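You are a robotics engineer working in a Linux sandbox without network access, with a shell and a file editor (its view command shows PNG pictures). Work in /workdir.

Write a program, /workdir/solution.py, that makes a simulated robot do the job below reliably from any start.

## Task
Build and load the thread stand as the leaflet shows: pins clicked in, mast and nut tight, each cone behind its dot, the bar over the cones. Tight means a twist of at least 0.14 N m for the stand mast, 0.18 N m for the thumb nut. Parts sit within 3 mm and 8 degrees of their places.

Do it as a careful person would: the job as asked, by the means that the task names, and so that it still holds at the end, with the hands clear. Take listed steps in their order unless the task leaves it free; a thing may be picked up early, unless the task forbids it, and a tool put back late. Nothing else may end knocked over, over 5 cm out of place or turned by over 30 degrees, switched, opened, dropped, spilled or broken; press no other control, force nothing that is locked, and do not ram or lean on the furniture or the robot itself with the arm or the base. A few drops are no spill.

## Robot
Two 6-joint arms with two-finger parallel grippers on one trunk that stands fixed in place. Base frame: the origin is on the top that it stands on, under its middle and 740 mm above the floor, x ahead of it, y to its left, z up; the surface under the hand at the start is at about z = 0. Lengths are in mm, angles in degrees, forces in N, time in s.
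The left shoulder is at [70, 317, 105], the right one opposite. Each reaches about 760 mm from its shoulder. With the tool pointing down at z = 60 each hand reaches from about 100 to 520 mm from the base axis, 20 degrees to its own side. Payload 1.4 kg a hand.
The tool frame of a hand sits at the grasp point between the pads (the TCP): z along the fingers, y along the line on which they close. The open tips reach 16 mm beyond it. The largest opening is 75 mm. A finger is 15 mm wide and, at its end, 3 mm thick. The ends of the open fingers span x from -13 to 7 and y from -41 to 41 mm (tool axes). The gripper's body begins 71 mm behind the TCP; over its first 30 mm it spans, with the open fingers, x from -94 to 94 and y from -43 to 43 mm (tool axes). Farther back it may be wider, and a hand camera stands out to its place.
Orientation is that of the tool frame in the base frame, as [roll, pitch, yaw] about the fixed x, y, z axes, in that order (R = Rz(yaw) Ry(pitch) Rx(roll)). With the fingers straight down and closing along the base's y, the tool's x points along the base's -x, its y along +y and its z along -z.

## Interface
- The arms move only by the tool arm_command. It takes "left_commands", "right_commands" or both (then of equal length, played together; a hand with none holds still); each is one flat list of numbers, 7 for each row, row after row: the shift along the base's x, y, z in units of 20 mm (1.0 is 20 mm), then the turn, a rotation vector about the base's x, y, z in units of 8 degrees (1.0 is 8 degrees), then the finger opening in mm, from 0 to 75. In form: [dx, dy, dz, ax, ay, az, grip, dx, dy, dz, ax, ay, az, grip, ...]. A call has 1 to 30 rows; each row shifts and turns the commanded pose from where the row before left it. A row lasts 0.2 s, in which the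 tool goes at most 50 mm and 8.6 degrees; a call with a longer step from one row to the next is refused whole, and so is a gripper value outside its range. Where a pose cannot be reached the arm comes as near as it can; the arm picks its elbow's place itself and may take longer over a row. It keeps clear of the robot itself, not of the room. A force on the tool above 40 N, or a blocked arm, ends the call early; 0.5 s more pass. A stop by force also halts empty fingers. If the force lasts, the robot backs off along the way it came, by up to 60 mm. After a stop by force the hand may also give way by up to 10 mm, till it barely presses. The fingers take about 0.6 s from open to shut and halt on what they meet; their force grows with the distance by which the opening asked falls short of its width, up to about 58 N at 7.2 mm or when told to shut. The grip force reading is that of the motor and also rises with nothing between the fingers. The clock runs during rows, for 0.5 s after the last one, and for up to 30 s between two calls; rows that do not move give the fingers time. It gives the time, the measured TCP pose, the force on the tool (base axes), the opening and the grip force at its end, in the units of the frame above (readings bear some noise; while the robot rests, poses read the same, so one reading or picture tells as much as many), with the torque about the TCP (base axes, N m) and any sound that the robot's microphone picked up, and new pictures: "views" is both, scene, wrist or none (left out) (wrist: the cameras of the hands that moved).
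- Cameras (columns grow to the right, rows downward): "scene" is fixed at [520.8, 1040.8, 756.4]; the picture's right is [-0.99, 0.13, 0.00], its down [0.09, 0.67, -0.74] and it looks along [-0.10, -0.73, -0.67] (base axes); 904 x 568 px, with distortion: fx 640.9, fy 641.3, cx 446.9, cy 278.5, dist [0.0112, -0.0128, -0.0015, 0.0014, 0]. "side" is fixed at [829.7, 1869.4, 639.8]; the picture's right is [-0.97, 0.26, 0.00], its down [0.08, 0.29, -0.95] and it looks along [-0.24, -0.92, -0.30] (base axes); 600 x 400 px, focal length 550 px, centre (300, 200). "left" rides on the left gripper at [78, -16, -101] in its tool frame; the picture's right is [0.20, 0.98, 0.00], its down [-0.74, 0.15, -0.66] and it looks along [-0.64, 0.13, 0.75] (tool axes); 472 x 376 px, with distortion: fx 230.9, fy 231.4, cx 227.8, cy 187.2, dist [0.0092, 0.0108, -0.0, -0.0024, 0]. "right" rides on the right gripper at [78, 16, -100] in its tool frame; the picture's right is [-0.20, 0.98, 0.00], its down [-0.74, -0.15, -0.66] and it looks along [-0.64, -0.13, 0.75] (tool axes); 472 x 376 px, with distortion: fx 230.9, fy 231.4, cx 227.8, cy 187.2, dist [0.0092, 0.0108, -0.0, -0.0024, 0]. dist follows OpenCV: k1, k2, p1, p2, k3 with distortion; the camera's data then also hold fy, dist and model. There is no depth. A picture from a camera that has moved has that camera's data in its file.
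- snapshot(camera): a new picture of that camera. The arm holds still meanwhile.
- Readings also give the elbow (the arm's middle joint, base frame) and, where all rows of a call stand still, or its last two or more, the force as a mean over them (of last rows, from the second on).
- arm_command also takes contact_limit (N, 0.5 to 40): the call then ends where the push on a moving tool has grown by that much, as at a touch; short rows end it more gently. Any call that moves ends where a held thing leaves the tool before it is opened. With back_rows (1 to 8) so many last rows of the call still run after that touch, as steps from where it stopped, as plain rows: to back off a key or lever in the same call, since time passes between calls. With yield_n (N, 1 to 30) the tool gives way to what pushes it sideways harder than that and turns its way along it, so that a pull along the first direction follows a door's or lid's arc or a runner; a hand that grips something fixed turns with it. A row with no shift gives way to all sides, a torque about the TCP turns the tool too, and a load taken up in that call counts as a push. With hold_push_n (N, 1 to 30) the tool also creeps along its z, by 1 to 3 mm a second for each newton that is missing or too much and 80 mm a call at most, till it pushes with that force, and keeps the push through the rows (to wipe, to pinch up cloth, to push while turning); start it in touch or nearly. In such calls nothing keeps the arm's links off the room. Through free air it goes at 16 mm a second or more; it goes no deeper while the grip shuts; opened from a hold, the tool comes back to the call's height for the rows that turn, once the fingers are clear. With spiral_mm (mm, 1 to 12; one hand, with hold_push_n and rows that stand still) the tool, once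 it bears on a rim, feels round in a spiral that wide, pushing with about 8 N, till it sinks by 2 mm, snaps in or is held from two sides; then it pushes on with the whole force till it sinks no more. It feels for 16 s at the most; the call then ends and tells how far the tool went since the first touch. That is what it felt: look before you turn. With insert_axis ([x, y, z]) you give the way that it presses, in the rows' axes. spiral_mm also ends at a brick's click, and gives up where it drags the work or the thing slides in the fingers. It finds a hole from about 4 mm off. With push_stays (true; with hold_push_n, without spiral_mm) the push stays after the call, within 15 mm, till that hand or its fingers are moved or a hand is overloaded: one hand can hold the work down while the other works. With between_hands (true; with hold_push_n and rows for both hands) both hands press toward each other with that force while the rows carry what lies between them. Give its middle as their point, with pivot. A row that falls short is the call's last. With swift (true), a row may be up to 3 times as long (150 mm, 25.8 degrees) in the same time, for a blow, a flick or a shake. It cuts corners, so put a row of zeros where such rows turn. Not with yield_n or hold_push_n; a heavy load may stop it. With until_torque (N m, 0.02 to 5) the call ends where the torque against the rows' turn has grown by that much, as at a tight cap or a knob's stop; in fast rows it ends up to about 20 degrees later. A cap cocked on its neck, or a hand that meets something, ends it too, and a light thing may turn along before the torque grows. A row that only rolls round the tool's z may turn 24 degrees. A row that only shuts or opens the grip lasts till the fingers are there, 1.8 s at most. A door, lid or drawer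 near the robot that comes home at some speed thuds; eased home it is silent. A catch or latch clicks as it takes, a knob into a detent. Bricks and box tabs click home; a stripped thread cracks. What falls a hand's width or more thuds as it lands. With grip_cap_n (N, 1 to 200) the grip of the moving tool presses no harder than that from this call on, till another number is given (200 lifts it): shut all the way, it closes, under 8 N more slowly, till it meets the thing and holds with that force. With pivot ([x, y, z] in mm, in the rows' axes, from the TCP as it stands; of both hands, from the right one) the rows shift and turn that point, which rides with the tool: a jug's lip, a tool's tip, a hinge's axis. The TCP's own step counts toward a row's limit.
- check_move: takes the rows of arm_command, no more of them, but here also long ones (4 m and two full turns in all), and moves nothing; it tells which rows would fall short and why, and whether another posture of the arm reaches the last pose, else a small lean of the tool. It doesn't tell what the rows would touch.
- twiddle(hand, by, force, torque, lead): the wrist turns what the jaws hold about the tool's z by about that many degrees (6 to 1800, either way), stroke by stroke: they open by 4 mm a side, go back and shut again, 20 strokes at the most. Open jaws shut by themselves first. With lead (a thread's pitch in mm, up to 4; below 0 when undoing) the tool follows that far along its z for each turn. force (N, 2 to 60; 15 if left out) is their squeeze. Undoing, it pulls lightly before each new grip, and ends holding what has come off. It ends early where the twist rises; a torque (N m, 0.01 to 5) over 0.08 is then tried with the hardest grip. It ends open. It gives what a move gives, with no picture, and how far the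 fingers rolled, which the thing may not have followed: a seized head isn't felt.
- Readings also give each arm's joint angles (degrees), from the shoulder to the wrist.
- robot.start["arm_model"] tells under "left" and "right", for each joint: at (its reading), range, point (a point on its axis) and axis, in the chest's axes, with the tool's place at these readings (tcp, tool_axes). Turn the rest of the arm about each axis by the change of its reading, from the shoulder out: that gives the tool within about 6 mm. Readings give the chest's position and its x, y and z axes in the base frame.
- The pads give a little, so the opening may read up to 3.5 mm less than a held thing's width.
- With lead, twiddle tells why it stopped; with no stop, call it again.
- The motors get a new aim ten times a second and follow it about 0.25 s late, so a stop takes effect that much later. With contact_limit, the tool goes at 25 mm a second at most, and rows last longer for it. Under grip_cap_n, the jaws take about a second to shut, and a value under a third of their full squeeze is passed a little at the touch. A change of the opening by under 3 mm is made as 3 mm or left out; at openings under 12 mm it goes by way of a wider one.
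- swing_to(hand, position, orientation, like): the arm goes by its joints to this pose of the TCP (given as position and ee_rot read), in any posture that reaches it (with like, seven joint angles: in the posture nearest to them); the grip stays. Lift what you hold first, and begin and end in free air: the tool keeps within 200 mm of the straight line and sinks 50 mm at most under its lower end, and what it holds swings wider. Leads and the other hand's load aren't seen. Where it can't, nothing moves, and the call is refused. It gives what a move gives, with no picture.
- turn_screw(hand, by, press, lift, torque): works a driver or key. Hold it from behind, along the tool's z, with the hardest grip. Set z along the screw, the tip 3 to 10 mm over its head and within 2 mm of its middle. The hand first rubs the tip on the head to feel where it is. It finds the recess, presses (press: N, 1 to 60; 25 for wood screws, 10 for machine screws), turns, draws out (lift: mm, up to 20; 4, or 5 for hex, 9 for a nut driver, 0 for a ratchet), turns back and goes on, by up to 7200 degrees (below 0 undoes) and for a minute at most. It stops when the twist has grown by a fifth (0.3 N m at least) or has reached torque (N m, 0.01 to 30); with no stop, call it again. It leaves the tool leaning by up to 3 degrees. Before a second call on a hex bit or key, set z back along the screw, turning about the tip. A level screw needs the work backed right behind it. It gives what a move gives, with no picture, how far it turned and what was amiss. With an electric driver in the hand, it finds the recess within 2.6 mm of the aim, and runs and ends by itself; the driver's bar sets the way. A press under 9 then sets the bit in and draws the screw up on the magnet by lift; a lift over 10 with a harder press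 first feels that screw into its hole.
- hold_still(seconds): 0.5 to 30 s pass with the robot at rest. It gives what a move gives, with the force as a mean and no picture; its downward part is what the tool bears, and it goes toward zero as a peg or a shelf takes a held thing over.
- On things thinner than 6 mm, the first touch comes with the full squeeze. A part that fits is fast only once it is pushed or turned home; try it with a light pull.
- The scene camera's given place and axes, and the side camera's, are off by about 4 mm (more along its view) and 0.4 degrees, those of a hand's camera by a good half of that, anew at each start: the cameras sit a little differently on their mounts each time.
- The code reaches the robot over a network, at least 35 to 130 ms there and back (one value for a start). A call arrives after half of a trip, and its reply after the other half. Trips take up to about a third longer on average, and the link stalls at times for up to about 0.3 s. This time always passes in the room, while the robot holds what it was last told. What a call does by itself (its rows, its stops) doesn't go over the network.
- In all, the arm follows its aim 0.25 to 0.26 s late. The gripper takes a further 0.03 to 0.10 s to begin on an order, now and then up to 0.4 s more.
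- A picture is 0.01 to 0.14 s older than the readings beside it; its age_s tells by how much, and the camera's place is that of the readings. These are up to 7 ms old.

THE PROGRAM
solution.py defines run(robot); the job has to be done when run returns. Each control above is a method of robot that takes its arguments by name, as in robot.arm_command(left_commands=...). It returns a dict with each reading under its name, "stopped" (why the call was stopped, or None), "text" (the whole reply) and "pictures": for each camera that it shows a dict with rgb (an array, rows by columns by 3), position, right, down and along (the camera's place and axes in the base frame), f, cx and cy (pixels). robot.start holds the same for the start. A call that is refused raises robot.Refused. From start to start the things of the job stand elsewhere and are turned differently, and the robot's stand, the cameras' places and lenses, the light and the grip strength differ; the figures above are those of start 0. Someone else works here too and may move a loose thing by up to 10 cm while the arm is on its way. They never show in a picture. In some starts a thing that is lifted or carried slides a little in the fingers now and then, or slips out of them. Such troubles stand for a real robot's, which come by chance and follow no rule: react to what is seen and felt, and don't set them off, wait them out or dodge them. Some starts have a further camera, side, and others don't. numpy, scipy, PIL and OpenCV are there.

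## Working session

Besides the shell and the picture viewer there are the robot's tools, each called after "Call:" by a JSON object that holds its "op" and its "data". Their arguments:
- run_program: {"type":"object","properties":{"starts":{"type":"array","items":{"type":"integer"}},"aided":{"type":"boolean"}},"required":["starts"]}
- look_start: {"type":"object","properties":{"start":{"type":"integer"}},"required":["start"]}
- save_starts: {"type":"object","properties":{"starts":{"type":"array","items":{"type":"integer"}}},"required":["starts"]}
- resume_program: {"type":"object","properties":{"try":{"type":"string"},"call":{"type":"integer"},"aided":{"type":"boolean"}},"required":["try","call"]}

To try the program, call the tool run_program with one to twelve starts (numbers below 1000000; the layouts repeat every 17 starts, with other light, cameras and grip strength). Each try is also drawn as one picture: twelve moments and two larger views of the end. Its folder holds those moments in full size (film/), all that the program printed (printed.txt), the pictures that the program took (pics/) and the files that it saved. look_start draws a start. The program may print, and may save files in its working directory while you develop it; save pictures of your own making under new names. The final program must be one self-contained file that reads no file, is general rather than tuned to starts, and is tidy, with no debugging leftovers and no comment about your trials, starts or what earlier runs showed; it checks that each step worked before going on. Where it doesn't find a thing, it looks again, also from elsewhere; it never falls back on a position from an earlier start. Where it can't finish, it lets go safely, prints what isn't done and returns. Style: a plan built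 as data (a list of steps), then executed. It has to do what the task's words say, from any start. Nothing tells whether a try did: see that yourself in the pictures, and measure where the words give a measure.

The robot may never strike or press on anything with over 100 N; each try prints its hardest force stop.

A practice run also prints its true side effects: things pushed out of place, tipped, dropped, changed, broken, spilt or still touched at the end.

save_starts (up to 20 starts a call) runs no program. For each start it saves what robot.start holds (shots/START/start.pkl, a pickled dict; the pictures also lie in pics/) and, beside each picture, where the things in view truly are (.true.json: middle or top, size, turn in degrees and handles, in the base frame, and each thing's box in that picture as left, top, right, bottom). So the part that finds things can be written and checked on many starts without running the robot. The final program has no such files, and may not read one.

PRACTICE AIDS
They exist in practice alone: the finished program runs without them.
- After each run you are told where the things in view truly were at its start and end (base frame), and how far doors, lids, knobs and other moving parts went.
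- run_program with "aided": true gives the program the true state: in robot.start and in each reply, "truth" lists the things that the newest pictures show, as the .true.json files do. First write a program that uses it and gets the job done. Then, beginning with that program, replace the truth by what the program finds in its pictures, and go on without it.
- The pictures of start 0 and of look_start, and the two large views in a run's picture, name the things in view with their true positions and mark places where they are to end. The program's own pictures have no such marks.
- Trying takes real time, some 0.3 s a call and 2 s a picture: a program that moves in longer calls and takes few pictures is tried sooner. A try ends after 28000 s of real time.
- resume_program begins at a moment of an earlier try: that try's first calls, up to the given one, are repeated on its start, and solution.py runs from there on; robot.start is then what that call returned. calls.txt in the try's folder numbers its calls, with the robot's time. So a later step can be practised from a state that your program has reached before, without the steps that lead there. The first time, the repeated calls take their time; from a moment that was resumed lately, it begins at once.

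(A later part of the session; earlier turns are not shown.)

Call:
{"op": "run_program", "data": {"starts": [0,1,2,3,4,5,7,10,12,13,15,16]}}

```text
start 0: the program ran to its end; ended at 989 s after 510 calls; force stops 0; side effects: none; picture: runs/030_start0/film.png
truly, at the start (base frame, mm): cone holder middle [445.0, 404.0, 20.0], turned -130.0 degrees; overlock cone middle [318.0, -1.0, 54.0], turned -139.0 degrees; cone holder middle [398.0, 628.0, 20.0], turned -33.0 degrees; overlock cone middle [222.0, 66.0, 54.0], turned -161.0 degrees; cone holder middle [634.0, 375.0, 20.0], turned -45.0 degrees; overlock cone middle [260.0, -102.0, 54.0], turned -154.0 degrees; cone holder middle [609.0, 518.0, 20.0], turned 154.0 degrees; overlock cone middle [128.0, 20.0, 54.0], turned -123.0 degrees; guide bar middle [126.0, 183.0, 5.0], turned -129.0 degrees; pin cushion middle [752.0, 439.0, 17.0], turned 7.0 degrees; spool pin middle [414.0, 479.0, 51.0], turned -143.0 degrees; spool pin middle [376.0, 450.0, 51.0], turned -143.0 degrees; spool pin middle [338.0, 421.0, 51.0], turned -143.0 degrees; spool pin middle [299.0, 392.0, 51.0], turned -143.0 degrees; stand mast middle [255.0, 358.0, 103.0], turned -143.0 degrees; thumb nut middle [347.0, 316.0, 9.0], turned -27.0 degrees
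truly, at the end (base frame, mm): cone holder middle [445.0, 404.0, 20.0], turned -130.0 degrees; overlock cone middle [318.0, -1.0, 54.0], turned -139.0 degrees; cone holder middle [398.0, 628.0, 20.0], turned -33.0 degrees; overlock cone middle [222.0, 66.0, 54.0], turned -161.0 degrees; cone holder middle [634.0, 375.0, 20.0], turned -45.0 degrees; overlock cone middle [260.0, -102.0, 54.0], turned -154.0 degrees; cone holder middle [609.0, 518.0, 20.0], turned 154.0 degrees; overlock cone middle [128.0, 20.0, 54.0], turned -123.0 degrees; guide bar middle [126.0, 183.0, 5.0], turned -129.0 degrees; pin cushion middle [752.0, 439.0, 17.0], turned 7.0 degrees; spool pin middle [414.0, 479.0, 51.0], turned -143.0 degrees; spool pin middle [375.0, 450.0, 51.0], turned -143.0 degrees; spool pin middle [337.0, 421.0, 51.0], turned -143.0 degrees; spool pin middle [322.0, 393.0, 51.0], turned -144.0 degrees; stand mast middle [451.0, 184.0, 123.0], turned 72.0 degrees; thumb nut middle [347.0, 316.0, 9.0], turned -27.0 degrees
failed the pin at 135 mm along the row the pin is nowhere to be found

start 1: the program ran to its end; ended at 862 s after 401 calls; force stops 0; side effects: none; picture: runs/030_start1/film.png
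truly, at the start (base frame, mm): cone holder middle [459.0, 161.0, 20.0], turned -58.0 degrees; overlock cone middle [429.0, -355.0, 54.0], turned -110.0 degrees; cone holder middle [169.0, -30.0, 20.0], turned 58.0 degrees; overlock cone middle [328.0, -342.0, 54.0], turned -10.0 degrees; cone holder middle [642.0, 208.0, 20.0], turned 44.0 degrees; overlock cone middle [526.0, -469.0, 54.0], turned -69.0 degrees; cone holder middle [149.0, 177.0, 20.0], turned -143.0 degrees; overlock cone middle [329.0, -438.0, 54.0], turned -106.0 degrees; guide bar middle [187.0, -247.0, 5.0], turned -92.0 degrees; pin cushion middle [201.0, 67.0, 17.0], turned 5.0 degrees; spool pin middle [308.0, 161.0, 51.0], turned -98.0 degrees; spool pin middle [301.0, 113.0, 51.0], turned -98.0 degrees; spool pin middle [295.0, 66.0, 51.0], turned -98.0 degrees; spool pin middle [289.0, 18.0, 51.0], turned -98.0 degrees; stand mast middle [281.0, -37.0, 103.0], turned -98.0 degrees; thumb nut middle [282.0, -126.0, 9.0], turned -72.0 degrees
truly, at the end (base frame, mm): cone holder middle [460.0, 162.0, 20.0], turned -59.0 degrees; overlock cone middle [429.0, -355.0, 54.0], turned -110.0 degrees; cone holder middle [169.0, -30.0, 20.0], turned 58.0 degrees; overlock cone middle [328.0, -342.0, 54.0], turned -10.0 degrees; cone holder middle [642.0, 208.0, 20.0], turned 44.0 degrees; overlock cone middle [526.0, -469.0, 54.0], turned -69.0 degrees; cone holder middle [149.0, 177.0, 20.0], turned -143.0 degrees; overlock cone middle [329.0, -438.0, 54.0], turned -106.0 degrees; guide bar middle [187.0, -247.0, 5.0], turned -92.0 degrees; pin cushion middle [201.0, 67.0, 17.0], turned 5.0 degrees; spool pin middle [434.0, 136.0, 6.0], turned 65.0 degrees; spool pin middle [301.0, 113.0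, 51.0], turned -98.0 degrees; spool pin middle [295.0, 66.0, 51.0], turned -98.0 degrees; spool pin middle [288.0, 18.0, 51.0], turned -98.0 degrees; stand mast middle [438.0, -100.0, 123.0], turned -153.0 degrees; thumb nut middle [282.0, -126.0, 9.0], turned -72.0 degrees
failed the pin at 135 mm along the row the pin is nowhere to be found

start 2: the program ran to its end; ended at 521 s after 294 calls; force stops 0; side effects: none; picture: runs/030_start2/film.png
truly, at the start (base frame, mm): cone holder middle [163.0, 63.0, 20.0], turned 41.0 degrees; overlock cone middle [443.0, -399.0, 54.0], turned -102.0 degrees; cone holder middle [376.0, 267.0, 20.0], turned -22.0 degrees; overlock cone middle [338.0, -405.0, 54.0], turned -117.0 degrees; cone holder middle [538.0, 300.0, 20.0], turned -117.0 degrees; overlock cone middle [470.0, -503.0, 54.0], turned -56.0 degrees; cone holder middle [472.0, 124.0, 20.0], turned -67.0 degrees; overlock cone middle [379.0, -496.0, 54.0], turned -75.0 degrees; guide bar middle [253.0, -398.0, 5.0], turned -99.0 degrees; pin cushion middle [194.0, 163.0, 17.0], turned 149.0 degrees; spool pin middle [313.0, 143.0, 51.0], turned -101.0 degrees; spool pin middle [304.0, 96.0, 51.0], turned -101.0 degrees; spool pin middle [295.0, 49.0, 51.0], turned -101.0 degrees; spool pin middle [287.0, 2.0, 51.0], turned -101.0 degrees; stand mast middle [276.0, -53.0, 103.0], turned -101.0 degrees; thumb nut middle [315.0, -142.0, 9.0], turned -124.0 degrees
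truly, at the end (base frame, mm): cone holder middle [163.0, 63.0, 20.0], turned 41.0 degrees; overlock cone middle [443.0, -399.0, 54.0], turned -102.0 degrees; cone holder middle [376.0, 267.0, 20.0], turned -22.0 degrees; overlock cone middle [338.0, -405.0, 54.0], turned -117.0 degrees; cone holder middle [538.0, 300.0, 20.0], turned -117.0 degrees; overlock cone middle [470.0, -503.0, 54.0], turned -56.0 degrees; cone holder middle [472.0, 124.0, 20.0], turned -67.0 degrees; overlock cone middle [379.0, -496.0, 54.0], turned -75.0 degrees; guide bar middle [253.0, -398.0, 5.0], turned -99.0 degrees; spool pin middle [438.0, -15.0, 57.0], turned -114.0 degrees; spool pin middle [295.0, 49.0, 51.0], turned -101.0 degrees; spool pin middle [286.0, 2.0, 51.0], turned -101.0 degrees; stand mast middle [438.0, -150.0, 123.0], turned -93.0 degrees; thumb nut middle [315.0, -142.0, 9.0], turned -124.0 degrees; pin block middle [294.0, 45.0, 13.0], turned -101.0 degrees; stand base middle [420.0, -150.0, 21.0], turned -90.0 degrees

start 3: the program ran to its end; ended at 715 s after 382 calls; force stops 0; side effects: none; picture: runs/030_start3/film.png
truly, at the start (base frame, mm): cone holder middle [305.0, 410.0, 20.0], turned 8.0 degrees; overlock cone middle [466.0, -304.0, 54.0], turned -100.0 degrees; cone holder middle [290.0, 301.0, 20.0], turned 11.0 degrees; overlock cone middle [357.0, -273.0, 54.0], turned -92.0 degrees; cone holder middle [477.0, 321.0, 20.0], turned -105.0 degrees; overlock cone middle [515.0, -409.0, 54.0], turned -90.0 degrees; cone holder middle [486.0, 204.0, 20.0], turned 158.0 degrees; overlock cone middle [403.0, -417.0, 54.0], turned 41.0 degrees; guide bar middle [231.0, -255.0, 5.0], turned -100.0 degrees; pin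 cushion middle [310.0, 201.0, 17.0], turned 125.0 degrees; spool pin middle [230.0, 197.0, 51.0], turned -93.0 degrees; spool pin middle [227.0, 150.0, 51.0], turned -93.0 degrees; spool pin middle [224.0, 102.0, 51.0], turned -93.0 degrees; spool pin middle [221.0, 54.0, 51.0], turned -93.0 degrees; stand mast middle [218.0, -2.0, 103.0], turned -93.0 degrees; thumb nut middle [305.0, -99.0, 9.0], turned -102.0 degrees
truly, at the end (base frame, mm): cone holder middle [305.0, 410.0, 20.0], turned 8.0 degrees; overlock cone middle [466.0, -304.0, 54.0], turned -100.0 degrees; cone holder middle [290.0, 301.0, 20.0], turned 11.0 degrees; overlock cone middle [357.0, -273.0, 54.0], turned -92.0 degrees; cone holder middle [477.0, 321.0, 20.0], turned -105.0 degrees; overlock cone middle [515.0, -409.0, 54.0], turned -90.0 degrees; cone holder middle [486.0, 204.0, 20.0], turned 158.0 degrees; overlock cone middle [403.0, -417.0, 54.0], turned 41.0 degrees; guide bar middle [231.0, -255.0, 5.0], turned -100.0 degrees; pin cushion middle [310.0, 201.0, 17.0], turned 125.0 degrees; spool pin middle [334.0, 159.0, 6.0], turned -102.0 degrees; spool pin middle [227.0, 149.0, 51.0], turned -93.0 degrees; spool pin middle [224.0, 101.0, 51.0], turned -93.0 degrees; spool pin middle [221.0, 54.0, 51.0], turned -93.0 degrees; stand mast middle [438.0, -50.0, 123.0], turned -121.0 degrees; thumb nut middle [305.0, -99.0, 9.0], turned -102.0 degrees
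failed the pin at 135 mm along the row the pin is nowhere to be found

start 4: the program ran to its end; ended at 404 s after 250 calls; force stops 0; side effects: none; picture: runs/030_start4/film.png
truly, at the start (base frame, mm): cone holder middle [141.0, -79.0, 20.0], turned 170.0 degrees; overlock cone middle [486.0, -364.0, 54.0], turned -94.0 degrees; cone holder middle [437.0, 373.0, 20.0], turned 42.0 degrees; overlock cone middle [359.0, -351.0, 54.0], turned -101.0 degrees; cone holder middle [619.0, 176.0, 20.0], turned 57.0 degrees; overlock cone middle [486.0, -487.0, 54.0], turned -73.0 degrees; cone holder middle [158.0, 258.0, 20.0], turned -123.0 degrees; overlock cone middle [393.0, -452.0, 54.0], turned -98.0 degrees; guide bar middle [250.0, -306.0, 5.0], turned -95.0 degrees; pin cushion middle [411.0, 188.0, 17.0], turned 138.0 degrees; spool pin middle [280.0, 212.0, 51.0], turned -85.0 degrees; spool pin middle [284.0, 164.0, 51.0], turned -85.0 degrees; spool pin middle [288.0, 116.0, 51.0], turned -85.0 degrees; spool pin middle [292.0, 69.0, 51.0], turned -85.0 degrees; stand mast middle [297.0, 13.0, 103.0], turned -85.0 degrees; thumb nut middle [316.0, -55.0, 9.0], turned -64.0 degrees
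truly, at the end (base frame, mm): cone holder middle [141.0, -79.0, 20.0], turned 170.0 degrees; overlock cone middle [486.0, -364.0, 54.0], turned -94.0 degrees; cone holder middle [437.0, 373.0, 20.0], turned 42.0 degrees; overlock cone middle [359.0, -351.0, 54.0], turned -101.0 degrees; cone holder middle [619.0, 176.0, 20.0], turned 57.0 degrees; overlock cone middle [486.0, -487.0, 54.0], turned -73.0 degrees; cone holder middle [158.0, 258.0, 20.0], turned -123.0 degrees; overlock cone middle [393.0, -452.0, 54.0], turned -98.0 degrees; guide bar middle [250.0, -306.0, 5.0], turned -95.0 degrees; pin cushion middle [411.0, 188.0, 17.0], turned 138.0 degrees; spool pin middle [438.0, 35.0, 57.0], turned -105.0 degrees; spool pin middle [284.0, 164.0, 51.0], turned -85.0 degrees; spool pin middle [288.0, 116.0, 51.0], turned -85.0 degrees; spool pin middle [292.0, 68.0, 51.0], turned -85.0 degrees; stand mast middle [438.0, -100.0, 123.0], turned 18.0 degrees; thumb nut middle [316.0, -55.0, 9.0], turned -64.0 degrees

start 5: the program ran to its end; ended at 618 s after 357 calls; force stops 0; side effects: none; picture: runs/030_start5/film.png
truly, at the start (base frame, mm): cone holder middle [169.0, -78.0, 20.0], turned 17.0 degrees; overlock cone middle [569.0, -320.0, 54.0], turned -79.0 degrees; cone holder middle [218.0, 361.0, 20.0], turned 58.0 degrees; overlock cone middle [388.0, -347.0, 54.0], turned -101.0 degrees; cone holder middle [422.0, 201.0, 20.0], turned 60.0 degrees; overlock cone middle [460.0, -487.0, 54.0], turned -125.0 degrees; cone holder middle [371.0, 302.0, 20.0], turned 164.0 degrees; overlock cone middle [339.0, -455.0, 54.0], turned -106.0 degrees; guide bar middle [233.0, -324.0, 5.0], turned -85.0 degrees; pin cushion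 middle [206.0, 103.0, 17.0], turned -180.0 degrees; spool pin middle [295.0, 196.0, 51.0], turned -96.0 degrees; spool pin middle [290.0, 149.0, 51.0], turned -96.0 degrees; spool pin middle [285.0, 101.0, 51.0], turned -96.0 degrees; spool pin middle [279.0, 53.0, 51.0], turned -96.0 degrees; stand mast middle [273.0, -3.0, 103.0], turned -96.0 degrees; thumb nut middle [265.0, -98.0, 9.0], turned -80.0 degrees
truly, at the end (base frame, mm): cone holder middle [169.0, -78.0, 20.0], turned 17.0 degrees; overlock cone middle [569.0, -320.0, 54.0], turned -79.0 degrees; cone holder middle [218.0, 361.0, 20.0], turned 58.0 degrees; overlock cone middle [388.0, -347.0, 54.0], turned -101.0 degrees; cone holder middle [422.0, 201.0, 20.0], turned 60.0 degrees; overlock cone middle [460.0, -487.0, 54.0], turned -125.0 degrees; cone holder middle [371.0, 302.0, 20.0], turned 164.0 degrees; overlock cone middle [339.0, -455.0, 54.0], turned -106.0 degrees; guide bar middle [136.0, -316.0, 5.0], turned -85.0 degrees; pin cushion middle [206.0, 103.0, 17.0], turned -180.0 degrees; spool pin middle [295.0, 196.0, 51.0], turned -96.0 degrees; spool pin middle [382.0, 106.0, 6.0], turned -116.0 degrees; spool pin middle [284.0, 101.0, 51.0], turned -96.0 degrees; spool pin middle [279.0, 53.0, 51.0], turned -96.0 degrees; stand mast middle [249.0, -156.0, 11.0], turned -165.0 degrees; thumb nut middle [212.0, -116.0, 9.0], turned -101.0 degrees
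failed the mast at 0 mm along the row no arm can bring the mast to its place
failed the pin at 135 mm along the row the pin is not where it was

start 7: the program ran to its end; ended at 754 s after 381 calls; force stops 0; side effects: none; picture: runs/030_start7/film.png
truly, at the start (base frame, mm): cone holder middle [347.0, 289.0, 20.0], turned 112.0 degrees; overlock cone middle [447.0, -348.0, 54.0], turned -77.0 degrees; cone holder middle [429.0, 132.0, 20.0], turned 24.0 degrees; overlock cone middle [328.0, -344.0, 54.0], turned -81.0 degrees; cone holder middle [550.0, 182.0, 20.0], turned 151.0 degrees; overlock cone middle [468.0, -442.0, 54.0], turned -108.0 degrees; cone holder middle [642.0, 287.0, 20.0], turned -127.0 degrees; overlock cone middle [375.0, -447.0, 54.0], turned -105.0 degrees; guide bar middle [197.0, -308.0, 5.0], turned -105.0 degrees; pin cushion middle [106.0, 153.0, 17.0], turned 120.0 degrees; spool pin middle [236.0, 199.0, 51.0], turned -82.0 degrees; spool pin middle [242.0, 152.0, 51.0], turned -82.0 degrees; spool pin middle [248.0, 104.0, 51.0], turned -82.0 degrees; spool pin middle [255.0, 57.0, 51.0], turned -82.0 degrees; stand mast middle [262.0, 1.0, 103.0], turned -82.0 degrees; thumb nut middle [310.0, -193.0, 9.0], turned -94.0 degrees
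truly, at the end (base frame, mm): cone holder middle [347.0, 289.0, 20.0], turned 112.0 degrees; overlock cone middle [447.0, -348.0, 54.0], turned -77.0 degrees; cone holder middle [429.0, 132.0, 20.0], turned 24.0 degrees; overlock cone middle [328.0, -344.0, 54.0], turned -81.0 degrees; cone holder middle [550.0, 182.0, 20.0], turned 151.0 degrees; overlock cone middle [468.0, -442.0, 54.0], turned -108.0 degrees; cone holder middle [642.0, 287.0, 20.0], turned -127.0 degrees; overlock cone middle [375.0, -447.0, 54.0], turned -105.0 degrees; guide bar middle [197.0, -308.0, 5.0], turned -105.0 degrees; pin cushion middle [106.0, 153.0, 17.0], turned 120.0 degrees; spool pin middle [365.0, 114.0, 6.0], turned -122.0 degrees; spool pin middle [242.0, 152.0, 51.0], turned -82.0 degrees; spool pin middle [248.0, 104.0, 51.0], turned -82.0 degrees; spool pin middle [255.0, 56.0, 51.0], turned -82.0 degrees; stand mast middle [438.0, -100.0, 123.0], turned -36.0 degrees; thumb nut middle [310.0, -193.0, 9.0], turned -94.0 degrees
failed the pin at 135 mm along the row the pin is nowhere to be found

start 10: the program ran to its end; ended at 416 s after 256 calls; force stops 0; side effects: none; picture: runs/030_start10/film.png
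truly, at the start (base frame, mm): cone holder middle [164.0, 106.0, 20.0], turned 168.0 degrees; overlock cone middle [449.0, -395.0, 54.0], turned -135.0 degrees; cone holder middle [421.0, 93.0, 20.0], turned 31.0 degrees; overlock cone middle [358.0, -389.0, 54.0], turned -83.0 degrees; cone holder middle [176.0, -10.0, 20.0], turned 148.0 degrees; overlock cone middle [539.0, -473.0, 54.0], turned -87.0 degrees; cone holder middle [443.0, 279.0, 20.0], turned -125.0 degrees; overlock cone middle [346.0, -503.0, 54.0], turned -140.0 degrees; guide bar middle [169.0, -280.0, 5.0], turned -87.0 degrees; pin cushion middle [429.0, 171.0, 17.0], turned -87.0 degrees; spool pin middle [265.0, 100.0, 51.0], turned -90.0 degrees; spool pin middle [265.0, 52.0, 51.0], turned -90.0 degrees; spool pin middle [265.0, 4.0, 51.0], turned -90.0 degrees; spool pin middle [265.0, -44.0, 51.0], turned -90.0 degrees; stand mast middle [265.0, -100.0, 103.0], turned -90.0 degrees; thumb nut middle [254.0, -250.0, 9.0], turned -111.0 degrees
truly, at the end (base frame, mm): cone holder middle [164.0, 106.0, 20.0], turned 168.0 degrees; overlock cone middle [449.0, -395.0, 54.0], turned -135.0 degrees; cone holder middle [421.0, 93.0, 20.0], turned 31.0 degrees; overlock cone middle [358.0, -389.0, 54.0], turned -83.0 degrees; cone holder middle [176.0, -10.0, 20.0], turned 148.0 degrees; overlock cone middle [539.0, -473.0, 54.0], turned -87.0 degrees; cone holder middle [443.0, 279.0, 20.0], turned -125.0 degrees; overlock cone middle [346.0, -503.0, 54.0], turned -140.0 degrees; guide bar middle [169.0, -280.0, 5.0], turned -87.0 degrees; pin cushion middle [429.0, 171.0, 17.0], turned -87.0 degrees; spool pin middle [266.0, 40.0, 51.0], turned -89.0 degrees; spool pin middle [268.0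, -12.0, 51.0], turned -86.0 degrees; spool pin middle [437.0, -14.0, 57.0], turned -164.0 degrees; stand mast middle [437.0, -149.0, 123.0], turned -27.0 degrees; thumb nut middle [254.0, -250.0, 9.0], turned -111.0 degrees; stand base middle [419.0, -149.0, 21.0], turned -90.0 degrees

start 12: the program ran to its end; ended at 910 s after 478 calls; force stops 0; side effects: none; picture: runs/030_start12/film.png
truly, at the start (base frame, mm): cone holder middle [69.0, 91.0, 20.0], turned 38.0 degrees; overlock cone middle [481.0, -337.0, 54.0], turned -123.0 degrees; cone holder middle [356.0, 317.0, 20.0], turned 63.0 degrees; overlock cone middle [327.0, -326.0, 54.0], turned -97.0 degrees; cone holder middle [437.0, 181.0, 20.0], turned 75.0 degrees; overlock cone middle [467.0, -457.0, 54.0], turned -82.0 degrees; cone holder middle [572.0, 247.0, 20.0], turned -132.0 degrees; overlock cone middle [359.0, -431.0, 54.0], turned 77.0 degrees; guide bar middle [163.0, -243.0, 5.0], turned -85.0 degrees; pin cushion middle [209.0, 233.0, 17.0], turned 67.0 degrees; spool pin middle [294.0, 137.0, 51.0], turned -89.0 degrees; spool pin middle [296.0, 89.0, 51.0], turned -89.0 degrees; spool pin middle [297.0, 41.0, 51.0], turned -89.0 degrees; spool pin middle [298.0, -7.0, 51.0], turned -89.0 degrees; stand mast middle [299.0, -63.0, 103.0], turned -89.0 degrees; stand base middle [420.0, -100.0, 21.0], turned -90.0 degrees
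truly, at the end (base frame, mm): cone holder middle [69.0, 91.0, 20.0], turned 38.0 degrees; overlock cone middle [481.0, -337.0, 54.0], turned -123.0 degrees; cone holder middle [356.0, 317.0, 20.0], turned 63.0 degrees; overlock cone middle [327.0, -326.0, 54.0], turned -97.0 degrees; cone holder middle [442.0, 211.0, 20.0], turned 83.0 degrees; overlock cone middle [467.0, -457.0, 54.0], turned -82.0 degrees; cone holder middle [572.0, 247.0, 20.0], turned -132.0 degrees; overlock cone middle [359.0, -431.0, 54.0], turned 77.0 degrees; guide bar middle [163.0, -243.0, 5.0], turned -85.0 degrees; pin cushion middle [209.0, 233.0, 17.0], turned 67.0 degrees; spool pin middle [446.0, 179.0, 6.0], turned -80.0 degrees; spool pin middle [295.0, 89.0, 51.0], turned -89.0 degrees; spool pin middle [296.0, 41.0, 51.0], turned -89.0 degrees; stand mast middle [438.0, -100.0, 123.0], turned 17.0 degrees; thumb nut middle [276.0, -173.0, 9.0], turned -90.0 degrees; stand base middle [420.0, -100.0, 21.0], turned -90.0 degrees
failed the pin at 135 mm along the row the pin is nowhere to be found

start 13: the program ran to its end; ended at 432 s after 244 calls; force stops 0; side effects: none; picture: runs/030_start13/film.png
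truly, at the start (base frame, mm): cone holder middle [181.0, 242.0, 20.0], turned -132.0 degrees; overlock cone middle [461.0, -330.0, 54.0], turned -100.0 degrees; cone holder middle [183.0, -89.0, 20.0], turned -126.0 degrees; overlock cone middle [354.0, -360.0, 54.0], turned -110.0 degrees; cone holder middle [513.0, 166.0, 20.0], turned -89.0 degrees; overlock cone middle [557.0, -418.0, 54.0], turned -107.0 degrees; cone holder middle [389.0, 177.0, 20.0], turned -148.0 degrees; overlock cone middle [397.0, -460.0, 54.0], turned -91.0 degrees; guide bar middle [193.0, -311.0, 5.0], turned -92.0 degrees; pin cushion middle [406.0, 367.0, 17.0], turned 142.0 degrees; spool pin middle [287.0, 171.0, 51.0], turned -90.0 degrees; spool pin middle [287.0, 123.0, 51.0], turned -90.0 degrees; spool pin middle [288.0, 75.0, 51.0], turned -90.0 degrees; spool pin middle [288.0, 27.0, 51.0], turned -90.0 degrees; stand mast middle [289.0, -29.0, 103.0], turned -90.0 degrees; thumb nut middle [286.0, -222.0, 9.0], turned -71.0 degrees
truly, at the end (base frame, mm): cone holder middle [181.0, 242.0, 20.0], turned -132.0 degrees; overlock cone middle [461.0, -330.0, 54.0], turned -100.0 degrees; cone holder middle [183.0, -89.0, 20.0], turned -126.0 degrees; overlock cone middle [354.0, -360.0, 54.0], turned -110.0 degrees; cone holder middle [513.0, 166.0, 20.0], turned -89.0 degrees; overlock cone middle [557.0, -418.0, 54.0], turned -107.0 degrees; cone holder middle [389.0, 177.0, 20.0], turned -148.0 degrees; overlock cone middle [397.0, -460.0, 54.0], turned -91.0 degrees; guide bar middle [193.0, -311.0, 5.0], turned -92.0 degrees; pin cushion middle [406.0, 367.0, 17.0], turned 142.0 degrees; spool pin middle [438.0, 36.0, 57.0], turned -115.0 degrees; spool pin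 middle [287.0, 123.0, 51.0], turned -90.0 degrees; spool pin middle [288.0, 75.0, 51.0], turned -90.0 degrees; spool pin middle [288.0, 27.0, 51.0], turned -90.0 degrees; stand mast middle [438.0, -99.0, 123.0], turned -26.0 degrees; thumb nut middle [286.0, -222.0, 9.0], turned -71.0 degrees

start 15: the program ran to its end; ended at 1120 s after 522 calls; force stops 0; side effects: none; picture: runs/030_start15/film.png
truly, at the start (base frame, mm): cone holder middle [150.0, 243.0, 20.0], turned -81.0 degrees; overlock cone middle [447.0, -361.0, 54.0], turned -78.0 degrees; cone holder middle [166.0, -31.0, 20.0], turned 171.0 degrees; overlock cone middle [340.0, -352.0, 54.0], turned -113.0 degrees; cone holder middle [394.0, 182.0, 20.0], turned -151.0 degrees; overlock cone middle [457.0, -474.0, 54.0], turned -89.0 degrees; cone holder middle [507.0, 165.0, 20.0], turned 39.0 degrees; overlock cone middle [345.0, -461.0, 54.0], turned -75.0 degrees; guide bar middle [211.0, -270.0, 5.0], turned -87.0 degrees; pin cushion middle [161.0, 96.0, 17.0], turned 9.0 degrees; spool pin middle [280.0, 154.0, 51.0], turned -82.0 degrees; spool pin middle [286.0, 106.0, 51.0], turned -82.0 degrees; spool pin middle [293.0, 59.0, 51.0], turned -82.0 degrees; spool pin middle [299.0, 11.0, 51.0], turned -82.0 degrees; stand mast middle [307.0, -44.0, 103.0], turned -82.0 degrees; thumb nut middle [267.0, -218.0, 9.0], turned -114.0 degrees
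truly, at the end (base frame, mm): cone holder middle [150.0, 243.0, 20.0], turned -81.0 degrees; overlock cone middle [447.0, -361.0, 54.0], turned -78.0 degrees; cone holder middle [166.0, -31.0, 20.0], turned 171.0 degrees; overlock cone middle [340.0, -352.0, 54.0], turned -113.0 degrees; cone holder middle [394.0, 182.0, 20.0], turned -151.0 degrees; overlock cone middle [457.0, -474.0, 54.0], turned -89.0 degrees; cone holder middle [507.0, 165.0, 20.0], turned 39.0 degrees; overlock cone middle [345.0, -461.0, 54.0], turned -75.0 degrees; guide bar middle [209.0, -270.0, 5.0], turned -86.0 degrees; pin cushion middle [161.0, 96.0, 17.0], turned 9.0 degrees; spool pin middle [340.0, 111.0, 41.0], turned -88.0 degrees; spool pin middle [285.0, 106.0, 51.0], turned -82.0 degrees; spool pin middle [291.0, 59.0, 51.0], turned -82.0 degrees; spool pin middle [298.0, 11.0, 51.0], turned -82.0 degrees; stand mast middle [344.0, -5.0, 20.0], turned 21.0 degrees; thumb nut middle [231.0, -219.0, 9.0], turned -144.0 degrees
failed the mast at 0 mm along the row the mast is nowhere to be found
failed the pin at 135 mm along the row no arm can bring the pin to its place

start 16: the program ran to its end; ended at 893 s after 473 calls; force stops 0; side effects: none; picture: runs/030_start16/film.png
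truly, at the start (base frame, mm): cone holder middle [182.0, -38.0, 20.0], turned 74.0 degrees; overlock cone middle [487.0, -329.0, 54.0], turned -97.0 degrees; cone holder middle [514.0, 216.0, 20.0], turned -62.0 degrees; overlock cone middle [346.0, -339.0, 54.0], turned -95.0 degrees; cone holder middle [429.0, 157.0, 20.0], turned 97.0 degrees; overlock cone middle [497.0, -437.0, 54.0], turned -104.0 degrees; cone holder middle [298.0, 340.0, 20.0], turned 119.0 degrees; overlock cone middle [357.0, -463.0, 54.0], turned 176.0 degrees; guide bar middle [226.0, -300.0, 5.0], turned -69.0 degrees; pin cushion middle [629.0, 287.0, 17.0], turned -122.0 degrees; spool pin middle [263.0, 216.0, 51.0], turned -88.0 degrees; spool pin middle [265.0, 168.0, 51.0], turned -88.0 degrees; spool pin middle [266.0, 120.0, 51.0], turned -88.0 degrees; spool pin middle [268.0, 72.0, 51.0], turned -88.0 degrees; stand mast middle [270.0, 16.0, 103.0], turned -88.0 degrees; thumb nut middle [322.0, -45.0, 9.0], turned -93.0 degrees
truly, at the end (base frame, mm): cone holder middle [182.0, -38.0, 20.0], turned 74.0 degrees; overlock cone middle [487.0, -329.0, 54.0], turned -97.0 degrees; cone holder middle [514.0, 216.0, 20.0], turned -62.0 degrees; overlock cone middle [346.0, -339.0, 54.0], turned -95.0 degrees; cone holder middle [429.0, 157.0, 20.0], turned 97.0 degrees; overlock cone middle [497.0, -437.0, 54.0], turned -104.0 degrees; cone holder middle [298.0, 340.0, 20.0], turned 119.0 degrees; overlock cone middle [357.0, -463.0, 54.0], turned 176.0 degrees; guide bar middle [226.0, -300.0, 5.0], turned -69.0 degrees; pin cushion middle [629.0, 287.0, 17.0], turned -122.0 degrees; spool pin middle [408.0, 88.0, 41.0], turned -96.0 degrees; spool pin middle [264.0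, 167.0, 51.0], turned -88.0 degrees; spool pin middle [266.0, 119.0, 51.0], turned -88.0 degrees; spool pin middle [268.0, 71.0, 51.0], turned -88.0 degrees; stand mast middle [438.0, -100.0, 123.0], turned 63.0 degrees; thumb nut middle [322.0, -45.0, 9.0], turned -93.0 degrees
failed the pin at 135 mm along the row no arm can bring the pin to its place
```

```bash
cd /workdir; for s in 0 1 2 3 4 5 7 10 12 13 15 16; do echo "== $s"; grep -e DROPPED -e SEEK -e TROUBLE -e RESULT -e CARRY -e ANEW -e FAIL runs/030_start$s/notes.txt | awk '/RESULT/{print;exit}{print}' | cut -c1-110 | grep -v "has slipped" ; done
```

```text
== 0
#8 t20 CARRY mast 4.30 left 25 70 30 P[454.14 183.89 29.70][0.01 0.01 -44.97]
#19 t37 DROPPED mast 2 12 [324.61 326.01 62.90]
#24 t44 SEEK mast 160 False [324.74 325.78 62.97] [0.02 0.00 1.00]
#27 t50 SEEK mast 240 True [253.68 360.08 33.52] [-0.89 0.42 -0.15]
#31 t58 SEEK mast 320 True [257.44 366.68 31.59] [-0.91 0.39 -0.13]
#32 t58 CARRY mast 6.19 left -95 180 180 P[305.08 236.95 8.00][103.46 35.54 -106.95]
#53 t94 CARRY mast 2.45 right -80 180 180 P[189.80 -495.43 8.00][-65.46 69.39 67.67]
#74 t130 CARRY mast 2.26 right 65 0 90 P[451.99 185.27 29.69][0.03 0.02 -45.03]
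#111 t181 ANEW mast 2.93 25 P[17.98 -0.02 34.65][0.08 -0.12 0.00]
#190 t356 RESULT done the mast at 0 mm along the row
== 1
#8 t17 CARRY mast 4.22 right 25 50 30 P[442.25 -101.23 29.70][0.01 0.01 -0.04]
#19 t36 DROPPED mast 6 8 [443.94 -101.37 59.90]
#24 t44 SEEK mast 160 True [373.17 -95.47 45.31] [0.94 -0.32 -0.13]
#29 t55 SEEK mast 240 True [368.44 -98.01 33.96] [0.95 -0.29 -0.04]
#30 t55 CARRY mast 1.18 right 130 0 0 P[222.78 133.51 8.00][-53.03 76.09 54.81]
#52 t97 CARRY mast 3.85 left 55 0 320 P[440.98 -101.02 29.66][-0.01 0.02 -0.09]
#77 t135 ANEW mast 2.90 25 P[18.02 0.05 34.77][-0.15 0.03 0.00]
#162 t313 RESULT done the mast at 0 mm along the row
== 2
#8 t16 CARRY mast 4.39 right 25 60 20 P[441.66 -151.99 29.69][0.01 0.01 0.00]
#20 t35 DROPPED mast 6 9 [435.42 -142.84 56.21]
#25 t43 SEEK mast 160 True [393.35 -86.47 52.78] [0.77 -0.61 -0.18]
#30 t52 SEEK mast 240 True [382.53 -81.15 24.00] [0.79 -0.61 0.04]
#35 t62 SEEK mast 320 True [369.64 -70.54 22.65] [0.78 -0.62 0.05]
#40 t72 SEEK mast 400 True [382.12 -81.26 24.08] [0.79 -0.61 0.04]
#45 t82 SEEK mast 480 True [382.02 -81.40 24.47] [0.79 -0.61 0.03]
#46 t82 CARRY mast 5.35 right 100 0 0 P[218.47 -178.01 8.00][-75.78 62.44 78.34]
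#66 t117 CARRY mast 3.61 right 65 0 20 P[439.45 -150.27 29.70][-0.01 0.03 0.01]
#90 t149 ANEW mast 3.03 25 P[17.98 -0.01 34.85][0.09 -0.03 -0.00]
#172 t320 RESULT done the mast at 0 mm along the row
== 3
#8 t15 CARRY mast 4.25 right 25 70 30 P[441.82 -51.50 29.69][-0.00 0.00 -0.14]
#19 t32 DROPPED mast 3 11 [321.94 0.49 58.43]
#24 t40 SEEK mast 160 False [321.66 0.24 58.68] [-0.00 -0.01 1.00]
#27 t46 SEEK mast 240 False [321.18 -0.59 58.72] [-0.00 -0.01 1.00]
#30 t55 SEEK mast 320 True [223.41 38.98 26.43] [0.86 0.50 -0.02]
#35 t66 SEEK mast 400 True [240.18 30.77 7.98] [0.83 0.55 0.03]
#40 t77 SEEK mast 480 True [234.89 34.60 22.98] [0.80 0.60 -0.07]
#45 t89 SEEK mast 560 True [235.03 45.28 8.00] [0.83 0.55 0.03]
#50 t100 SEEK mast 640 True [227.45 33.18 18.05] [0.83 0.55 0.04]
#55 t112 SEEK mast 720 False [227.53 33.15 18.05] [0.83 0.55 0.04]
#58 t120 SEEK mast 800 True [233.30 34.36 23.60] [0.82 0.57 -0.02]
#63 t130 SEEK mast 880 True [228.79 32.92 28.91] [0.83 0.55 -0.04]
#64 t130 CARRY mast 2.69 left 65 0 320 P[440.38 -49.12 29.71][-0.01 0.01 0.15]
#118 t206 ANEW mast 2.89 25 P[18.00 0.03 33.90][-0.13 0.01 0.00]
#205 t376 RESULT done the mast at 0 mm along the row
== 4
#8 t16 CARRY mast 4.34 right 25 50 30 P[440.65 -102.32 29.76][-0.01 0.01 -0.12]
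#19 t34 DROPPED mast 7 9 [442.02 -101.36 59.52]
#25 t43 SEEK mast 160 True [521.30 23.22 8.00] [0.29 -0.96 0.03]
#30 t52 SEEK mast 240 True [520.20 24.38 8.01] [0.31 -0.95 0.03]
#31 t52 CARRY mast -0.05 left 130 0 0 P[343.26 293.61 8.00][-56.58 74.35 58.49]
#53 t90 CARRY mast 3.21 left 65 0 310 P[440.30 -99.96 29.74][-0.04 0.02 0.21]
#81 t127 ANEW mast 3.00 25 P[18.04 0.10 33.16][-0.36 0.17 0.00]
#159 t288 RESULT done the mast at 0 mm along the row
== 5
#8 t15 CARRY mast 4.41 right 25 60 30 P[440.65 -104.60 29.73][0.00 0.00 -0.59]
#20 t34 DROPPED mast 4 9 [398.00 -62.98 56.26]
#26 t42 SEEK mast 160 False [398.12 -62.59 56.22] [-0.00 -0.00 1.00]
#29 t49 SEEK mast 240 True [545.03 -211.15 8.00] [1.00 -0.06 0.03]
#34 t59 SEEK mast 320 True [733.98 -220.63 8.00] [-1.00 0.04 0.03]
#39 t68 SEEK mast 400 True [736.55 -220.60 7.99] [-1.00 0.04 0.03]
#40 t68 TROUBLE no arm can bring the mast to its place
#45 t81 SEEK mast 160 False [736.55 -220.57 7.84] [-1.00 0.04 0.03]
#48 t85 SEEK mast 240 True [752.34 -221.38 8.00] [-1.00 0.04 0.03]
#53 t94 SEEK mast 320 True [552.43 -209.55 8.00] [1.00 -0.08 0.03]
#58 t103 SEEK mast 400 True [736.35 -219.79 8.00] [-1.00 0.04 0.03]
#63 t113 SEEK mast 480 False [736.16 -219.36 8.00] [-1.00 0.04 0.03]
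#66 t119 SEEK mast 560 True [754.41 -220.54 8.00] [-1.00 0.04 0.03]
#71 t128 SEEK mast 640 True [735.41 -219.90 8.00] [-1.00 0.04 0.03]
#76 t138 SEEK mast 720 True [750.85 -220.73 8.00] [-1.00 0.04 0.03]
#81 t147 SEEK mast 800 True [560.57 -211.21 8.00] [1.00 -0.06 0.03]
#86 t157 SEEK mast 880 True [735.06 -219.99 8.00] [-1.00 0.04 0.03]
#90 t167 TROUBLE the mast is nowhere to be found
#95 t173 SEEK mast 160 True [751.91 -220.43 8.00] [-1.00 0.04 0.03]
#100 t180 SEEK mast 240 True [560.14 -210.88 8.00] [1.00 -0.06 0.03]
#105 t189 SEEK mast 320 True [556.42 -210.70 8.00] [1.00 -0.06 0.03]
#106 t189 TROUBLE no arm can bring the mast to its place
#111 t201 SEEK mast 160 True [750.99 -219.36 8.00] [-1.00 0.03 0.03]
#116 t208 SEEK mast 240 True [752.89 -219.45 8.00] [-1.00 0.03 0.03]
#117 t208 TROUBLE no arm can bring the mast to its place
#122 t219 SEEK mast 160 True [734.22 -219.34 8.00] [-1.00 0.04 0.03]
#127 t227 SEEK mast 240 True [732.70 -218.80 8.00] [-1.00 0.03 0.03]
#128 t227 TROUBLE no arm can bring the mast to its place
#133 t238 SEEK mast 160 True [743.31 -219.16 8.00] [-1.00 0.03 0.03]
#138 t247 SEEK mast 240 True [734.20 -217.61 8.00] [-1.00 0.03 0.03]
#139 t247 TROUBLE no arm can bring the mast to its place
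#144 t258 SEEK mast 160 True [733.73 -218.05 8.00] [-1.00 0.04 0.03]
#149 t265 SEEK mast 240 True [753.06 -218.25 7.99] [-1.00 0.03 0.03]
#154 t274 SEEK mast 320 True [734.57 -217.80 8.00] [-1.00 0.04 0.03]
#159 t284 SEEK mast 400 True [734.96 -217.61 8.00] [-1.00 0.04 0.03]
#160 t284 RESULT failed the mast at 0 mm along the row no arm can bring the mast to its place
== 7
#8 t15 CARRY mast 4.42 right 25 50 30 P[441.04 -102.70 29.67][0.00 0.01 0.05]
#19 t33 DROPPED mast 7 9 [441.65 -100.82 58.21]
#24 t41 SEEK mast 160 True [523.57 31.93 8.01] [0.13 -0.99 0.03]
#29 t49 SEEK mast 240 True [523.77 31.76 8.00] [0.13 -0.99 0.03]
#30 t49 TROUBLE no arm can bring the mast to its place
#35 t62 SEEK mast 160 True [566.07 -136.63 8.00] [-0.26 0.96 0.03]
#40 t69 SEEK mast 240 True [515.82 40.64 8.00] [0.18 -0.98 0.03]
#45 t79 SEEK mast 320 True [515.85 40.59 8.01] [0.18 -0.98 0.03]
#46 t79 CARRY mast -14.19 left 130 0 0 P[133.87 34.34 8.00][38.35 81.94 -39.65]
#66 t112 CARRY mast 2.95 right 55 0 30 P[439.97 -100.57 29.63][-0.00 0.01 0.17]
#89 t147 ANEW mast 3.05 25 P[17.96 -0.01 34.40][0.03 -0.21 -0.00]
#171 t320 RESULT done the mast at 0 mm along the row
== 10
#8 t16 CARRY mast 4.26 right 25 40 20 P[440.31 -150.21 29.68][-0.00 0.00 -0.20]
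#19 t32 DROPPED mast 2 8 [356.13 -108.86 58.12]
#24 t39 SEEK mast 160 True [288.95 -52.95 11.98] [0.99 0.14 0.05]
#29 t48 SEEK mast 240 True [278.21 -57.72 18.25] [0.99 0.13 0.08]
#30 t48 CARRY mast 3.91 left 100 0 0 P[342.96 124.24 8.00][-72.63 64.70 75.08]
#52 t81 CARRY mast 3.02 left 55 0 310 P[439.18 -149.31 29.66][-0.00 0.00 -0.02]
#81 t120 ANEW mast 2.93 25 P[18.04 0.10 33.07][-0.37 0.16 -0.00]
#165 t287 RESULT done the mast at 0 mm along the row
== 12
#28 t53 CARRY mast 4.35 right 25 50 30 P[439.02 -99.56 29.74][-0.00 0.01 -0.08]
#39 t72 DROPPED mast 5 7 [442.14 -100.41 58.26]
#44 t80 SEEK mast 160 True [380.60 -70.74 8.00] [1.00 0.02 0.03]
#49 t88 SEEK mast 240 True [379.78 -84.28 57.52] [0.96 0.10 -0.25]
#54 t98 SEEK mast 320 True [389.27 -82.37 45.89] [0.97 0.10 -0.22]
#59 t109 SEEK mast 400 True [387.78 -82.39 47.43] [0.97 0.10 -0.24]
#60 t109 CARRY mast 2.05 right 130 0 0 P[160.48 -2.02 8.00][-58.35 73.43 60.32]
#81 t145 CARRY mast 1.69 left 65 0 310 P[438.35 -98.59 29.76][-0.00 0.03 0.11]
#117 t201 ANEW mast 2.99 25 P[18.02 0.00 37.47][0.05 0.08 -0.00]
#197 t376 RESULT done the mast at 0 mm along the row
== 13
#10 t21 CARRY mast 4.30 right 25 50 30 P[441.31 -99.98 29.70][0.01 0.01 0.02]
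#21 t40 DROPPED mast 3 8 [391.44 -65.72 57.53]
#26 t48 SEEK mast 160 True [316.13 -11.00 18.43] [0.99 0.14 0.08]
#31 t58 SEEK mast 240 True [315.53 -11.40 19.73] [0.99 0.14 0.07]
#32 t58 CARRY mast 6.71 left 100 0 0 P[165.39 185.41 8.00][62.76 70.99 -64.88]
#51 t92 CARRY mast 4.03 left 65 0 310 P[439.84 -100.07 29.66][0.01 0.01 -0.03]
#66 t110 SEEK mast 160 True [165.72 184.63 8.00] [0.15 -0.99 0.03]
#71 t120 SEEK mast 240 True [165.34 184.07 7.99] [0.16 -0.99 0.03]
#72 t120 CARRY mast 4.06 left 65 0 310 P[439.26 -99.99 29.67][0.01 0.01 0.10]
#94 t160 ANEW mast 2.97 25 P[17.97 0.02 34.41][-0.15 -0.10 -0.00]
#177 t335 RESULT done the mast at 0 mm along the row
== 15
#12 t28 CARRY mast 4.21 right 25 40 30 P[440.97 -97.97 29.71][-0.01 0.00 -0.06]
#23 t46 DROPPED mast 2 7 [391.53 -68.35 55.75]
#29 t54 SEEK mast 160 False [391.67 -68.35 55.80] [-0.01 -0.00 1.00]
#32 t61 SEEK mast 240 True [277.25 -262.39 8.00] [-0.90 0.44 0.03]
#36 t69 SEEK mast 320 True [226.97 -107.51 8.00] [0.26 -0.96 0.03]
#40 t77 SEEK mast 400 False [226.73 -107.97 8.00] [0.26 -0.96 0.03]
#43 t85 SEEK mast 480 False [226.81 -108.10 8.00] [0.26 -0.96 0.03]
#46 t94 SEEK mast 560 False [226.92 -108.24 8.00] [0.26 -0.96 0.03]
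#49 t103 SEEK mast 640 False [226.89 -108.36 8.00] [0.26 -0.96 0.03]
#52 t111 SEEK mast 720 False [226.74 -108.70 8.00] [0.26 -0.96 0.03]
#55 t121 SEEK mast 800 False [226.57 -108.93 8.00] [0.26 -0.96 0.03]
#58 t129 SEEK mast 880 False [226.61 -108.87 8.00] [0.26 -0.96 0.03]
#60 t137 TROUBLE the mast is nowhere to be found
#65 t144 SEEK mast 160 True [225.50 -110.20 8.00] [0.28 -0.96 0.03]
#69 t149 SEEK mast 240 True [225.53 -108.99 7.99] [0.27 -0.96 0.03]
#70 t149 CARRY mast -3.19 left 130 0 0 P[202.52 272.47 8.00][-2.32 88.08 2.40]
#90 t188 CARRY mast 2.58 left 70 0 310 P[439.68 -98.87 29.75][-0.03 0.01 -0.14]
#115 t224 ANEW mast 2.88 25 P[17.97 -0.03 37.07][0.20 -0.15 -0.00]
#118 t232 TROUBLE the mast is not where it was
#123 t238 SEEK mast 160 False [438.78 -98.94 36.89] [0.01 -0.01 1.00]
#126 t244 SEEK mast 240 True [719.47 -417.73 8.00] [-1.00 -0.06 0.03]
#131 t254 SEEK mast 320 True [727.17 -417.64 8.00] [-1.00 -0.06 0.03]
#132 t254 TROUBLE no arm can bring the mast to its place
#137 t268 SEEK mast 160 False [727.01 -417.67 8.00] [-1.00 -0.06 0.03]
#140 t272 SEEK mast 240 True [708.39 -419.36 8.00] [-1.00 -0.05 0.03]
#145 t281 SEEK mast 320 False [708.45 -419.30 8.00] [-1.00 -0.05 0.03]
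#148 t288 SEEK mast 400 False [708.52 -419.30 8.00] [-1.00 -0.05 0.03]
#151 t296 SEEK mast 480 False [708.66 -419.29 8.00] [-1.00 -0.05 0.03]
#154 t303 SEEK mast 560 True [714.28 -418.37 8.00] [-1.00 -0.06 0.03]
#159 t313 SEEK mast 640 False [714.26 -418.45 8.00] [-1.00 -0.06 0.03]
#162 t321 SEEK mast 720 False [714.30 -418.45 8.00] [-1.00 -0.06 0.03]
#165 t329 SEEK mast 800 False [714.28 -418.38 8.00] [-1.00 -0.06 0.03]
#168 t339 SEEK mast 880 False [714.34 -418.41 8.00] [-1.00 -0.06 0.03]
#170 t349 TROUBLE the mast is nowhere to be found
#175 t356 SEEK mast 160 False [714.25 -418.42 8.00] [-1.00 -0.06 0.03]
#178 t362 SEEK mast 240 False [714.19 -418.48 8.00] [-1.00 -0.06 0.03]
#181 t369 SEEK mast 320 False [714.19 -418.52 8.00] [-1.00 -0.06 0.03]
#184 t377 SEEK mast 400 True [713.61 -418.92 8.00] [-1.00 -0.05 0.03]
#189 t389 SEEK mast 480 True [724.66 -417.51 8.00] [-1.00 -0.06 0.03]
#190 t389 TROUBLE no arm can bring the mast to its place
#195 t402 SEEK mast 160 False [724.92 -417.65 8.04] [-1.00 -0.06 0.03]
#198 t407 SEEK mast 240 False [724.91 -417.68 8.04] [-1.00 -0.06 0.03]
#201 t414 SEEK mast 320 False [724.93 -417.69 8.04] [-1.00 -0.06 0.03]
#204 t421 SEEK mast 400 False [724.97 -417.67 8.04] [-1.00 -0.06 0.03]
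#207 t428 SEEK mast 480 False [724.93 -417.70 8.04] [-1.00 -0.06 0.03]
#210 t437 SEEK mast 560 False [724.77 -417.89 8.04] [-1.00 -0.06 0.03]
#213 t448 SEEK mast 640 False [724.75 -417.83 8.04] [-1.00 -0.06 0.03]
#216 t458 SEEK mast 720 True [720.76 -417.85 8.00] [-1.00 -0.06 0.03]
#221 t471 SEEK mast 800 False [720.73 -417.89 8.00] [-1.00 -0.06 0.03]
#224 t481 SEEK mast 880 False [720.70 -417.88 8.00] [-1.00 -0.06 0.03]
#226 t492 TROUBLE the mast is nowhere to be found
#231 t498 SEEK mast 160 False [720.67 -417.89 8.00] [-1.00 -0.06 0.03]
#234 t504 SEEK mast 240 True [711.58 -419.49 8.00] [-1.00 -0.04 0.03]
#239 t515 SEEK mast 320 False [711.61 -419.49 8.00] [-1.00 -0.04 0.03]
#242 t524 SEEK mast 400 False [711.61 -419.51 8.00] [-1.00 -0.04 0.03]
#245 t532 SEEK mast 480 False [711.63 -419.48 8.00] [-1.00 -0.04 0.03]
#248 t540 SEEK mast 560 True [713.16 -418.85 8.00] [-1.00 -0.05 0.03]
#253 t552 SEEK mast 640 False [713.19 -418.86 8.00] [-1.00 -0.05 0.03]
#256 t559 SEEK mast 720 False [713.18 -418.86 8.00] [-1.00 -0.05 0.03]
#259 t568 SEEK mast 800 True [339.92 76.94 8.00] [0.13 -0.99 0.03]
#264 t582 SEEK mast 880 True [402.84 -102.78 7.99] [-0.45 0.89 0.03]
#268 t595 RESULT failed the mast at 0 mm along the row the mast is nowhere to be found
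== 16
#8 t15 CARRY mast 4.30 right 25 50 30 P[441.49 -99.28 29.69][-0.01 0.00 0.36]
#19 t33 DROPPED mast 6 9 [432.77 -90.11 58.69]
#24 t42 SEEK mast 160 True [351.56 -76.60 8.00] [0.99 0.16 0.03]
#29 t51 SEEK mast 240 True [341.46 -77.38 28.96] [0.99 0.15 -0.04]
#34 t60 SEEK mast 320 True [338.35 -75.95 24.06] [0.99 0.12 0.04]
#35 t60 CARRY mast 1.73 right 130 0 0 P[173.09 180.05 8.00][-57.35 73.96 59.28]
#52 t96 TROUBLE the right arm cannot reach along its line
#54 t97 CARRY mast 4.29 left 55 0 310 P[439.67 -100.10 29.70][-0.01 -0.00 0.15]
#81 t140 ANEW mast 2.96 25 P[18.03 0.06 34.30][-0.15 -0.02 0.00]
#159 t301 RESULT done the mast at 0 mm along the row
```

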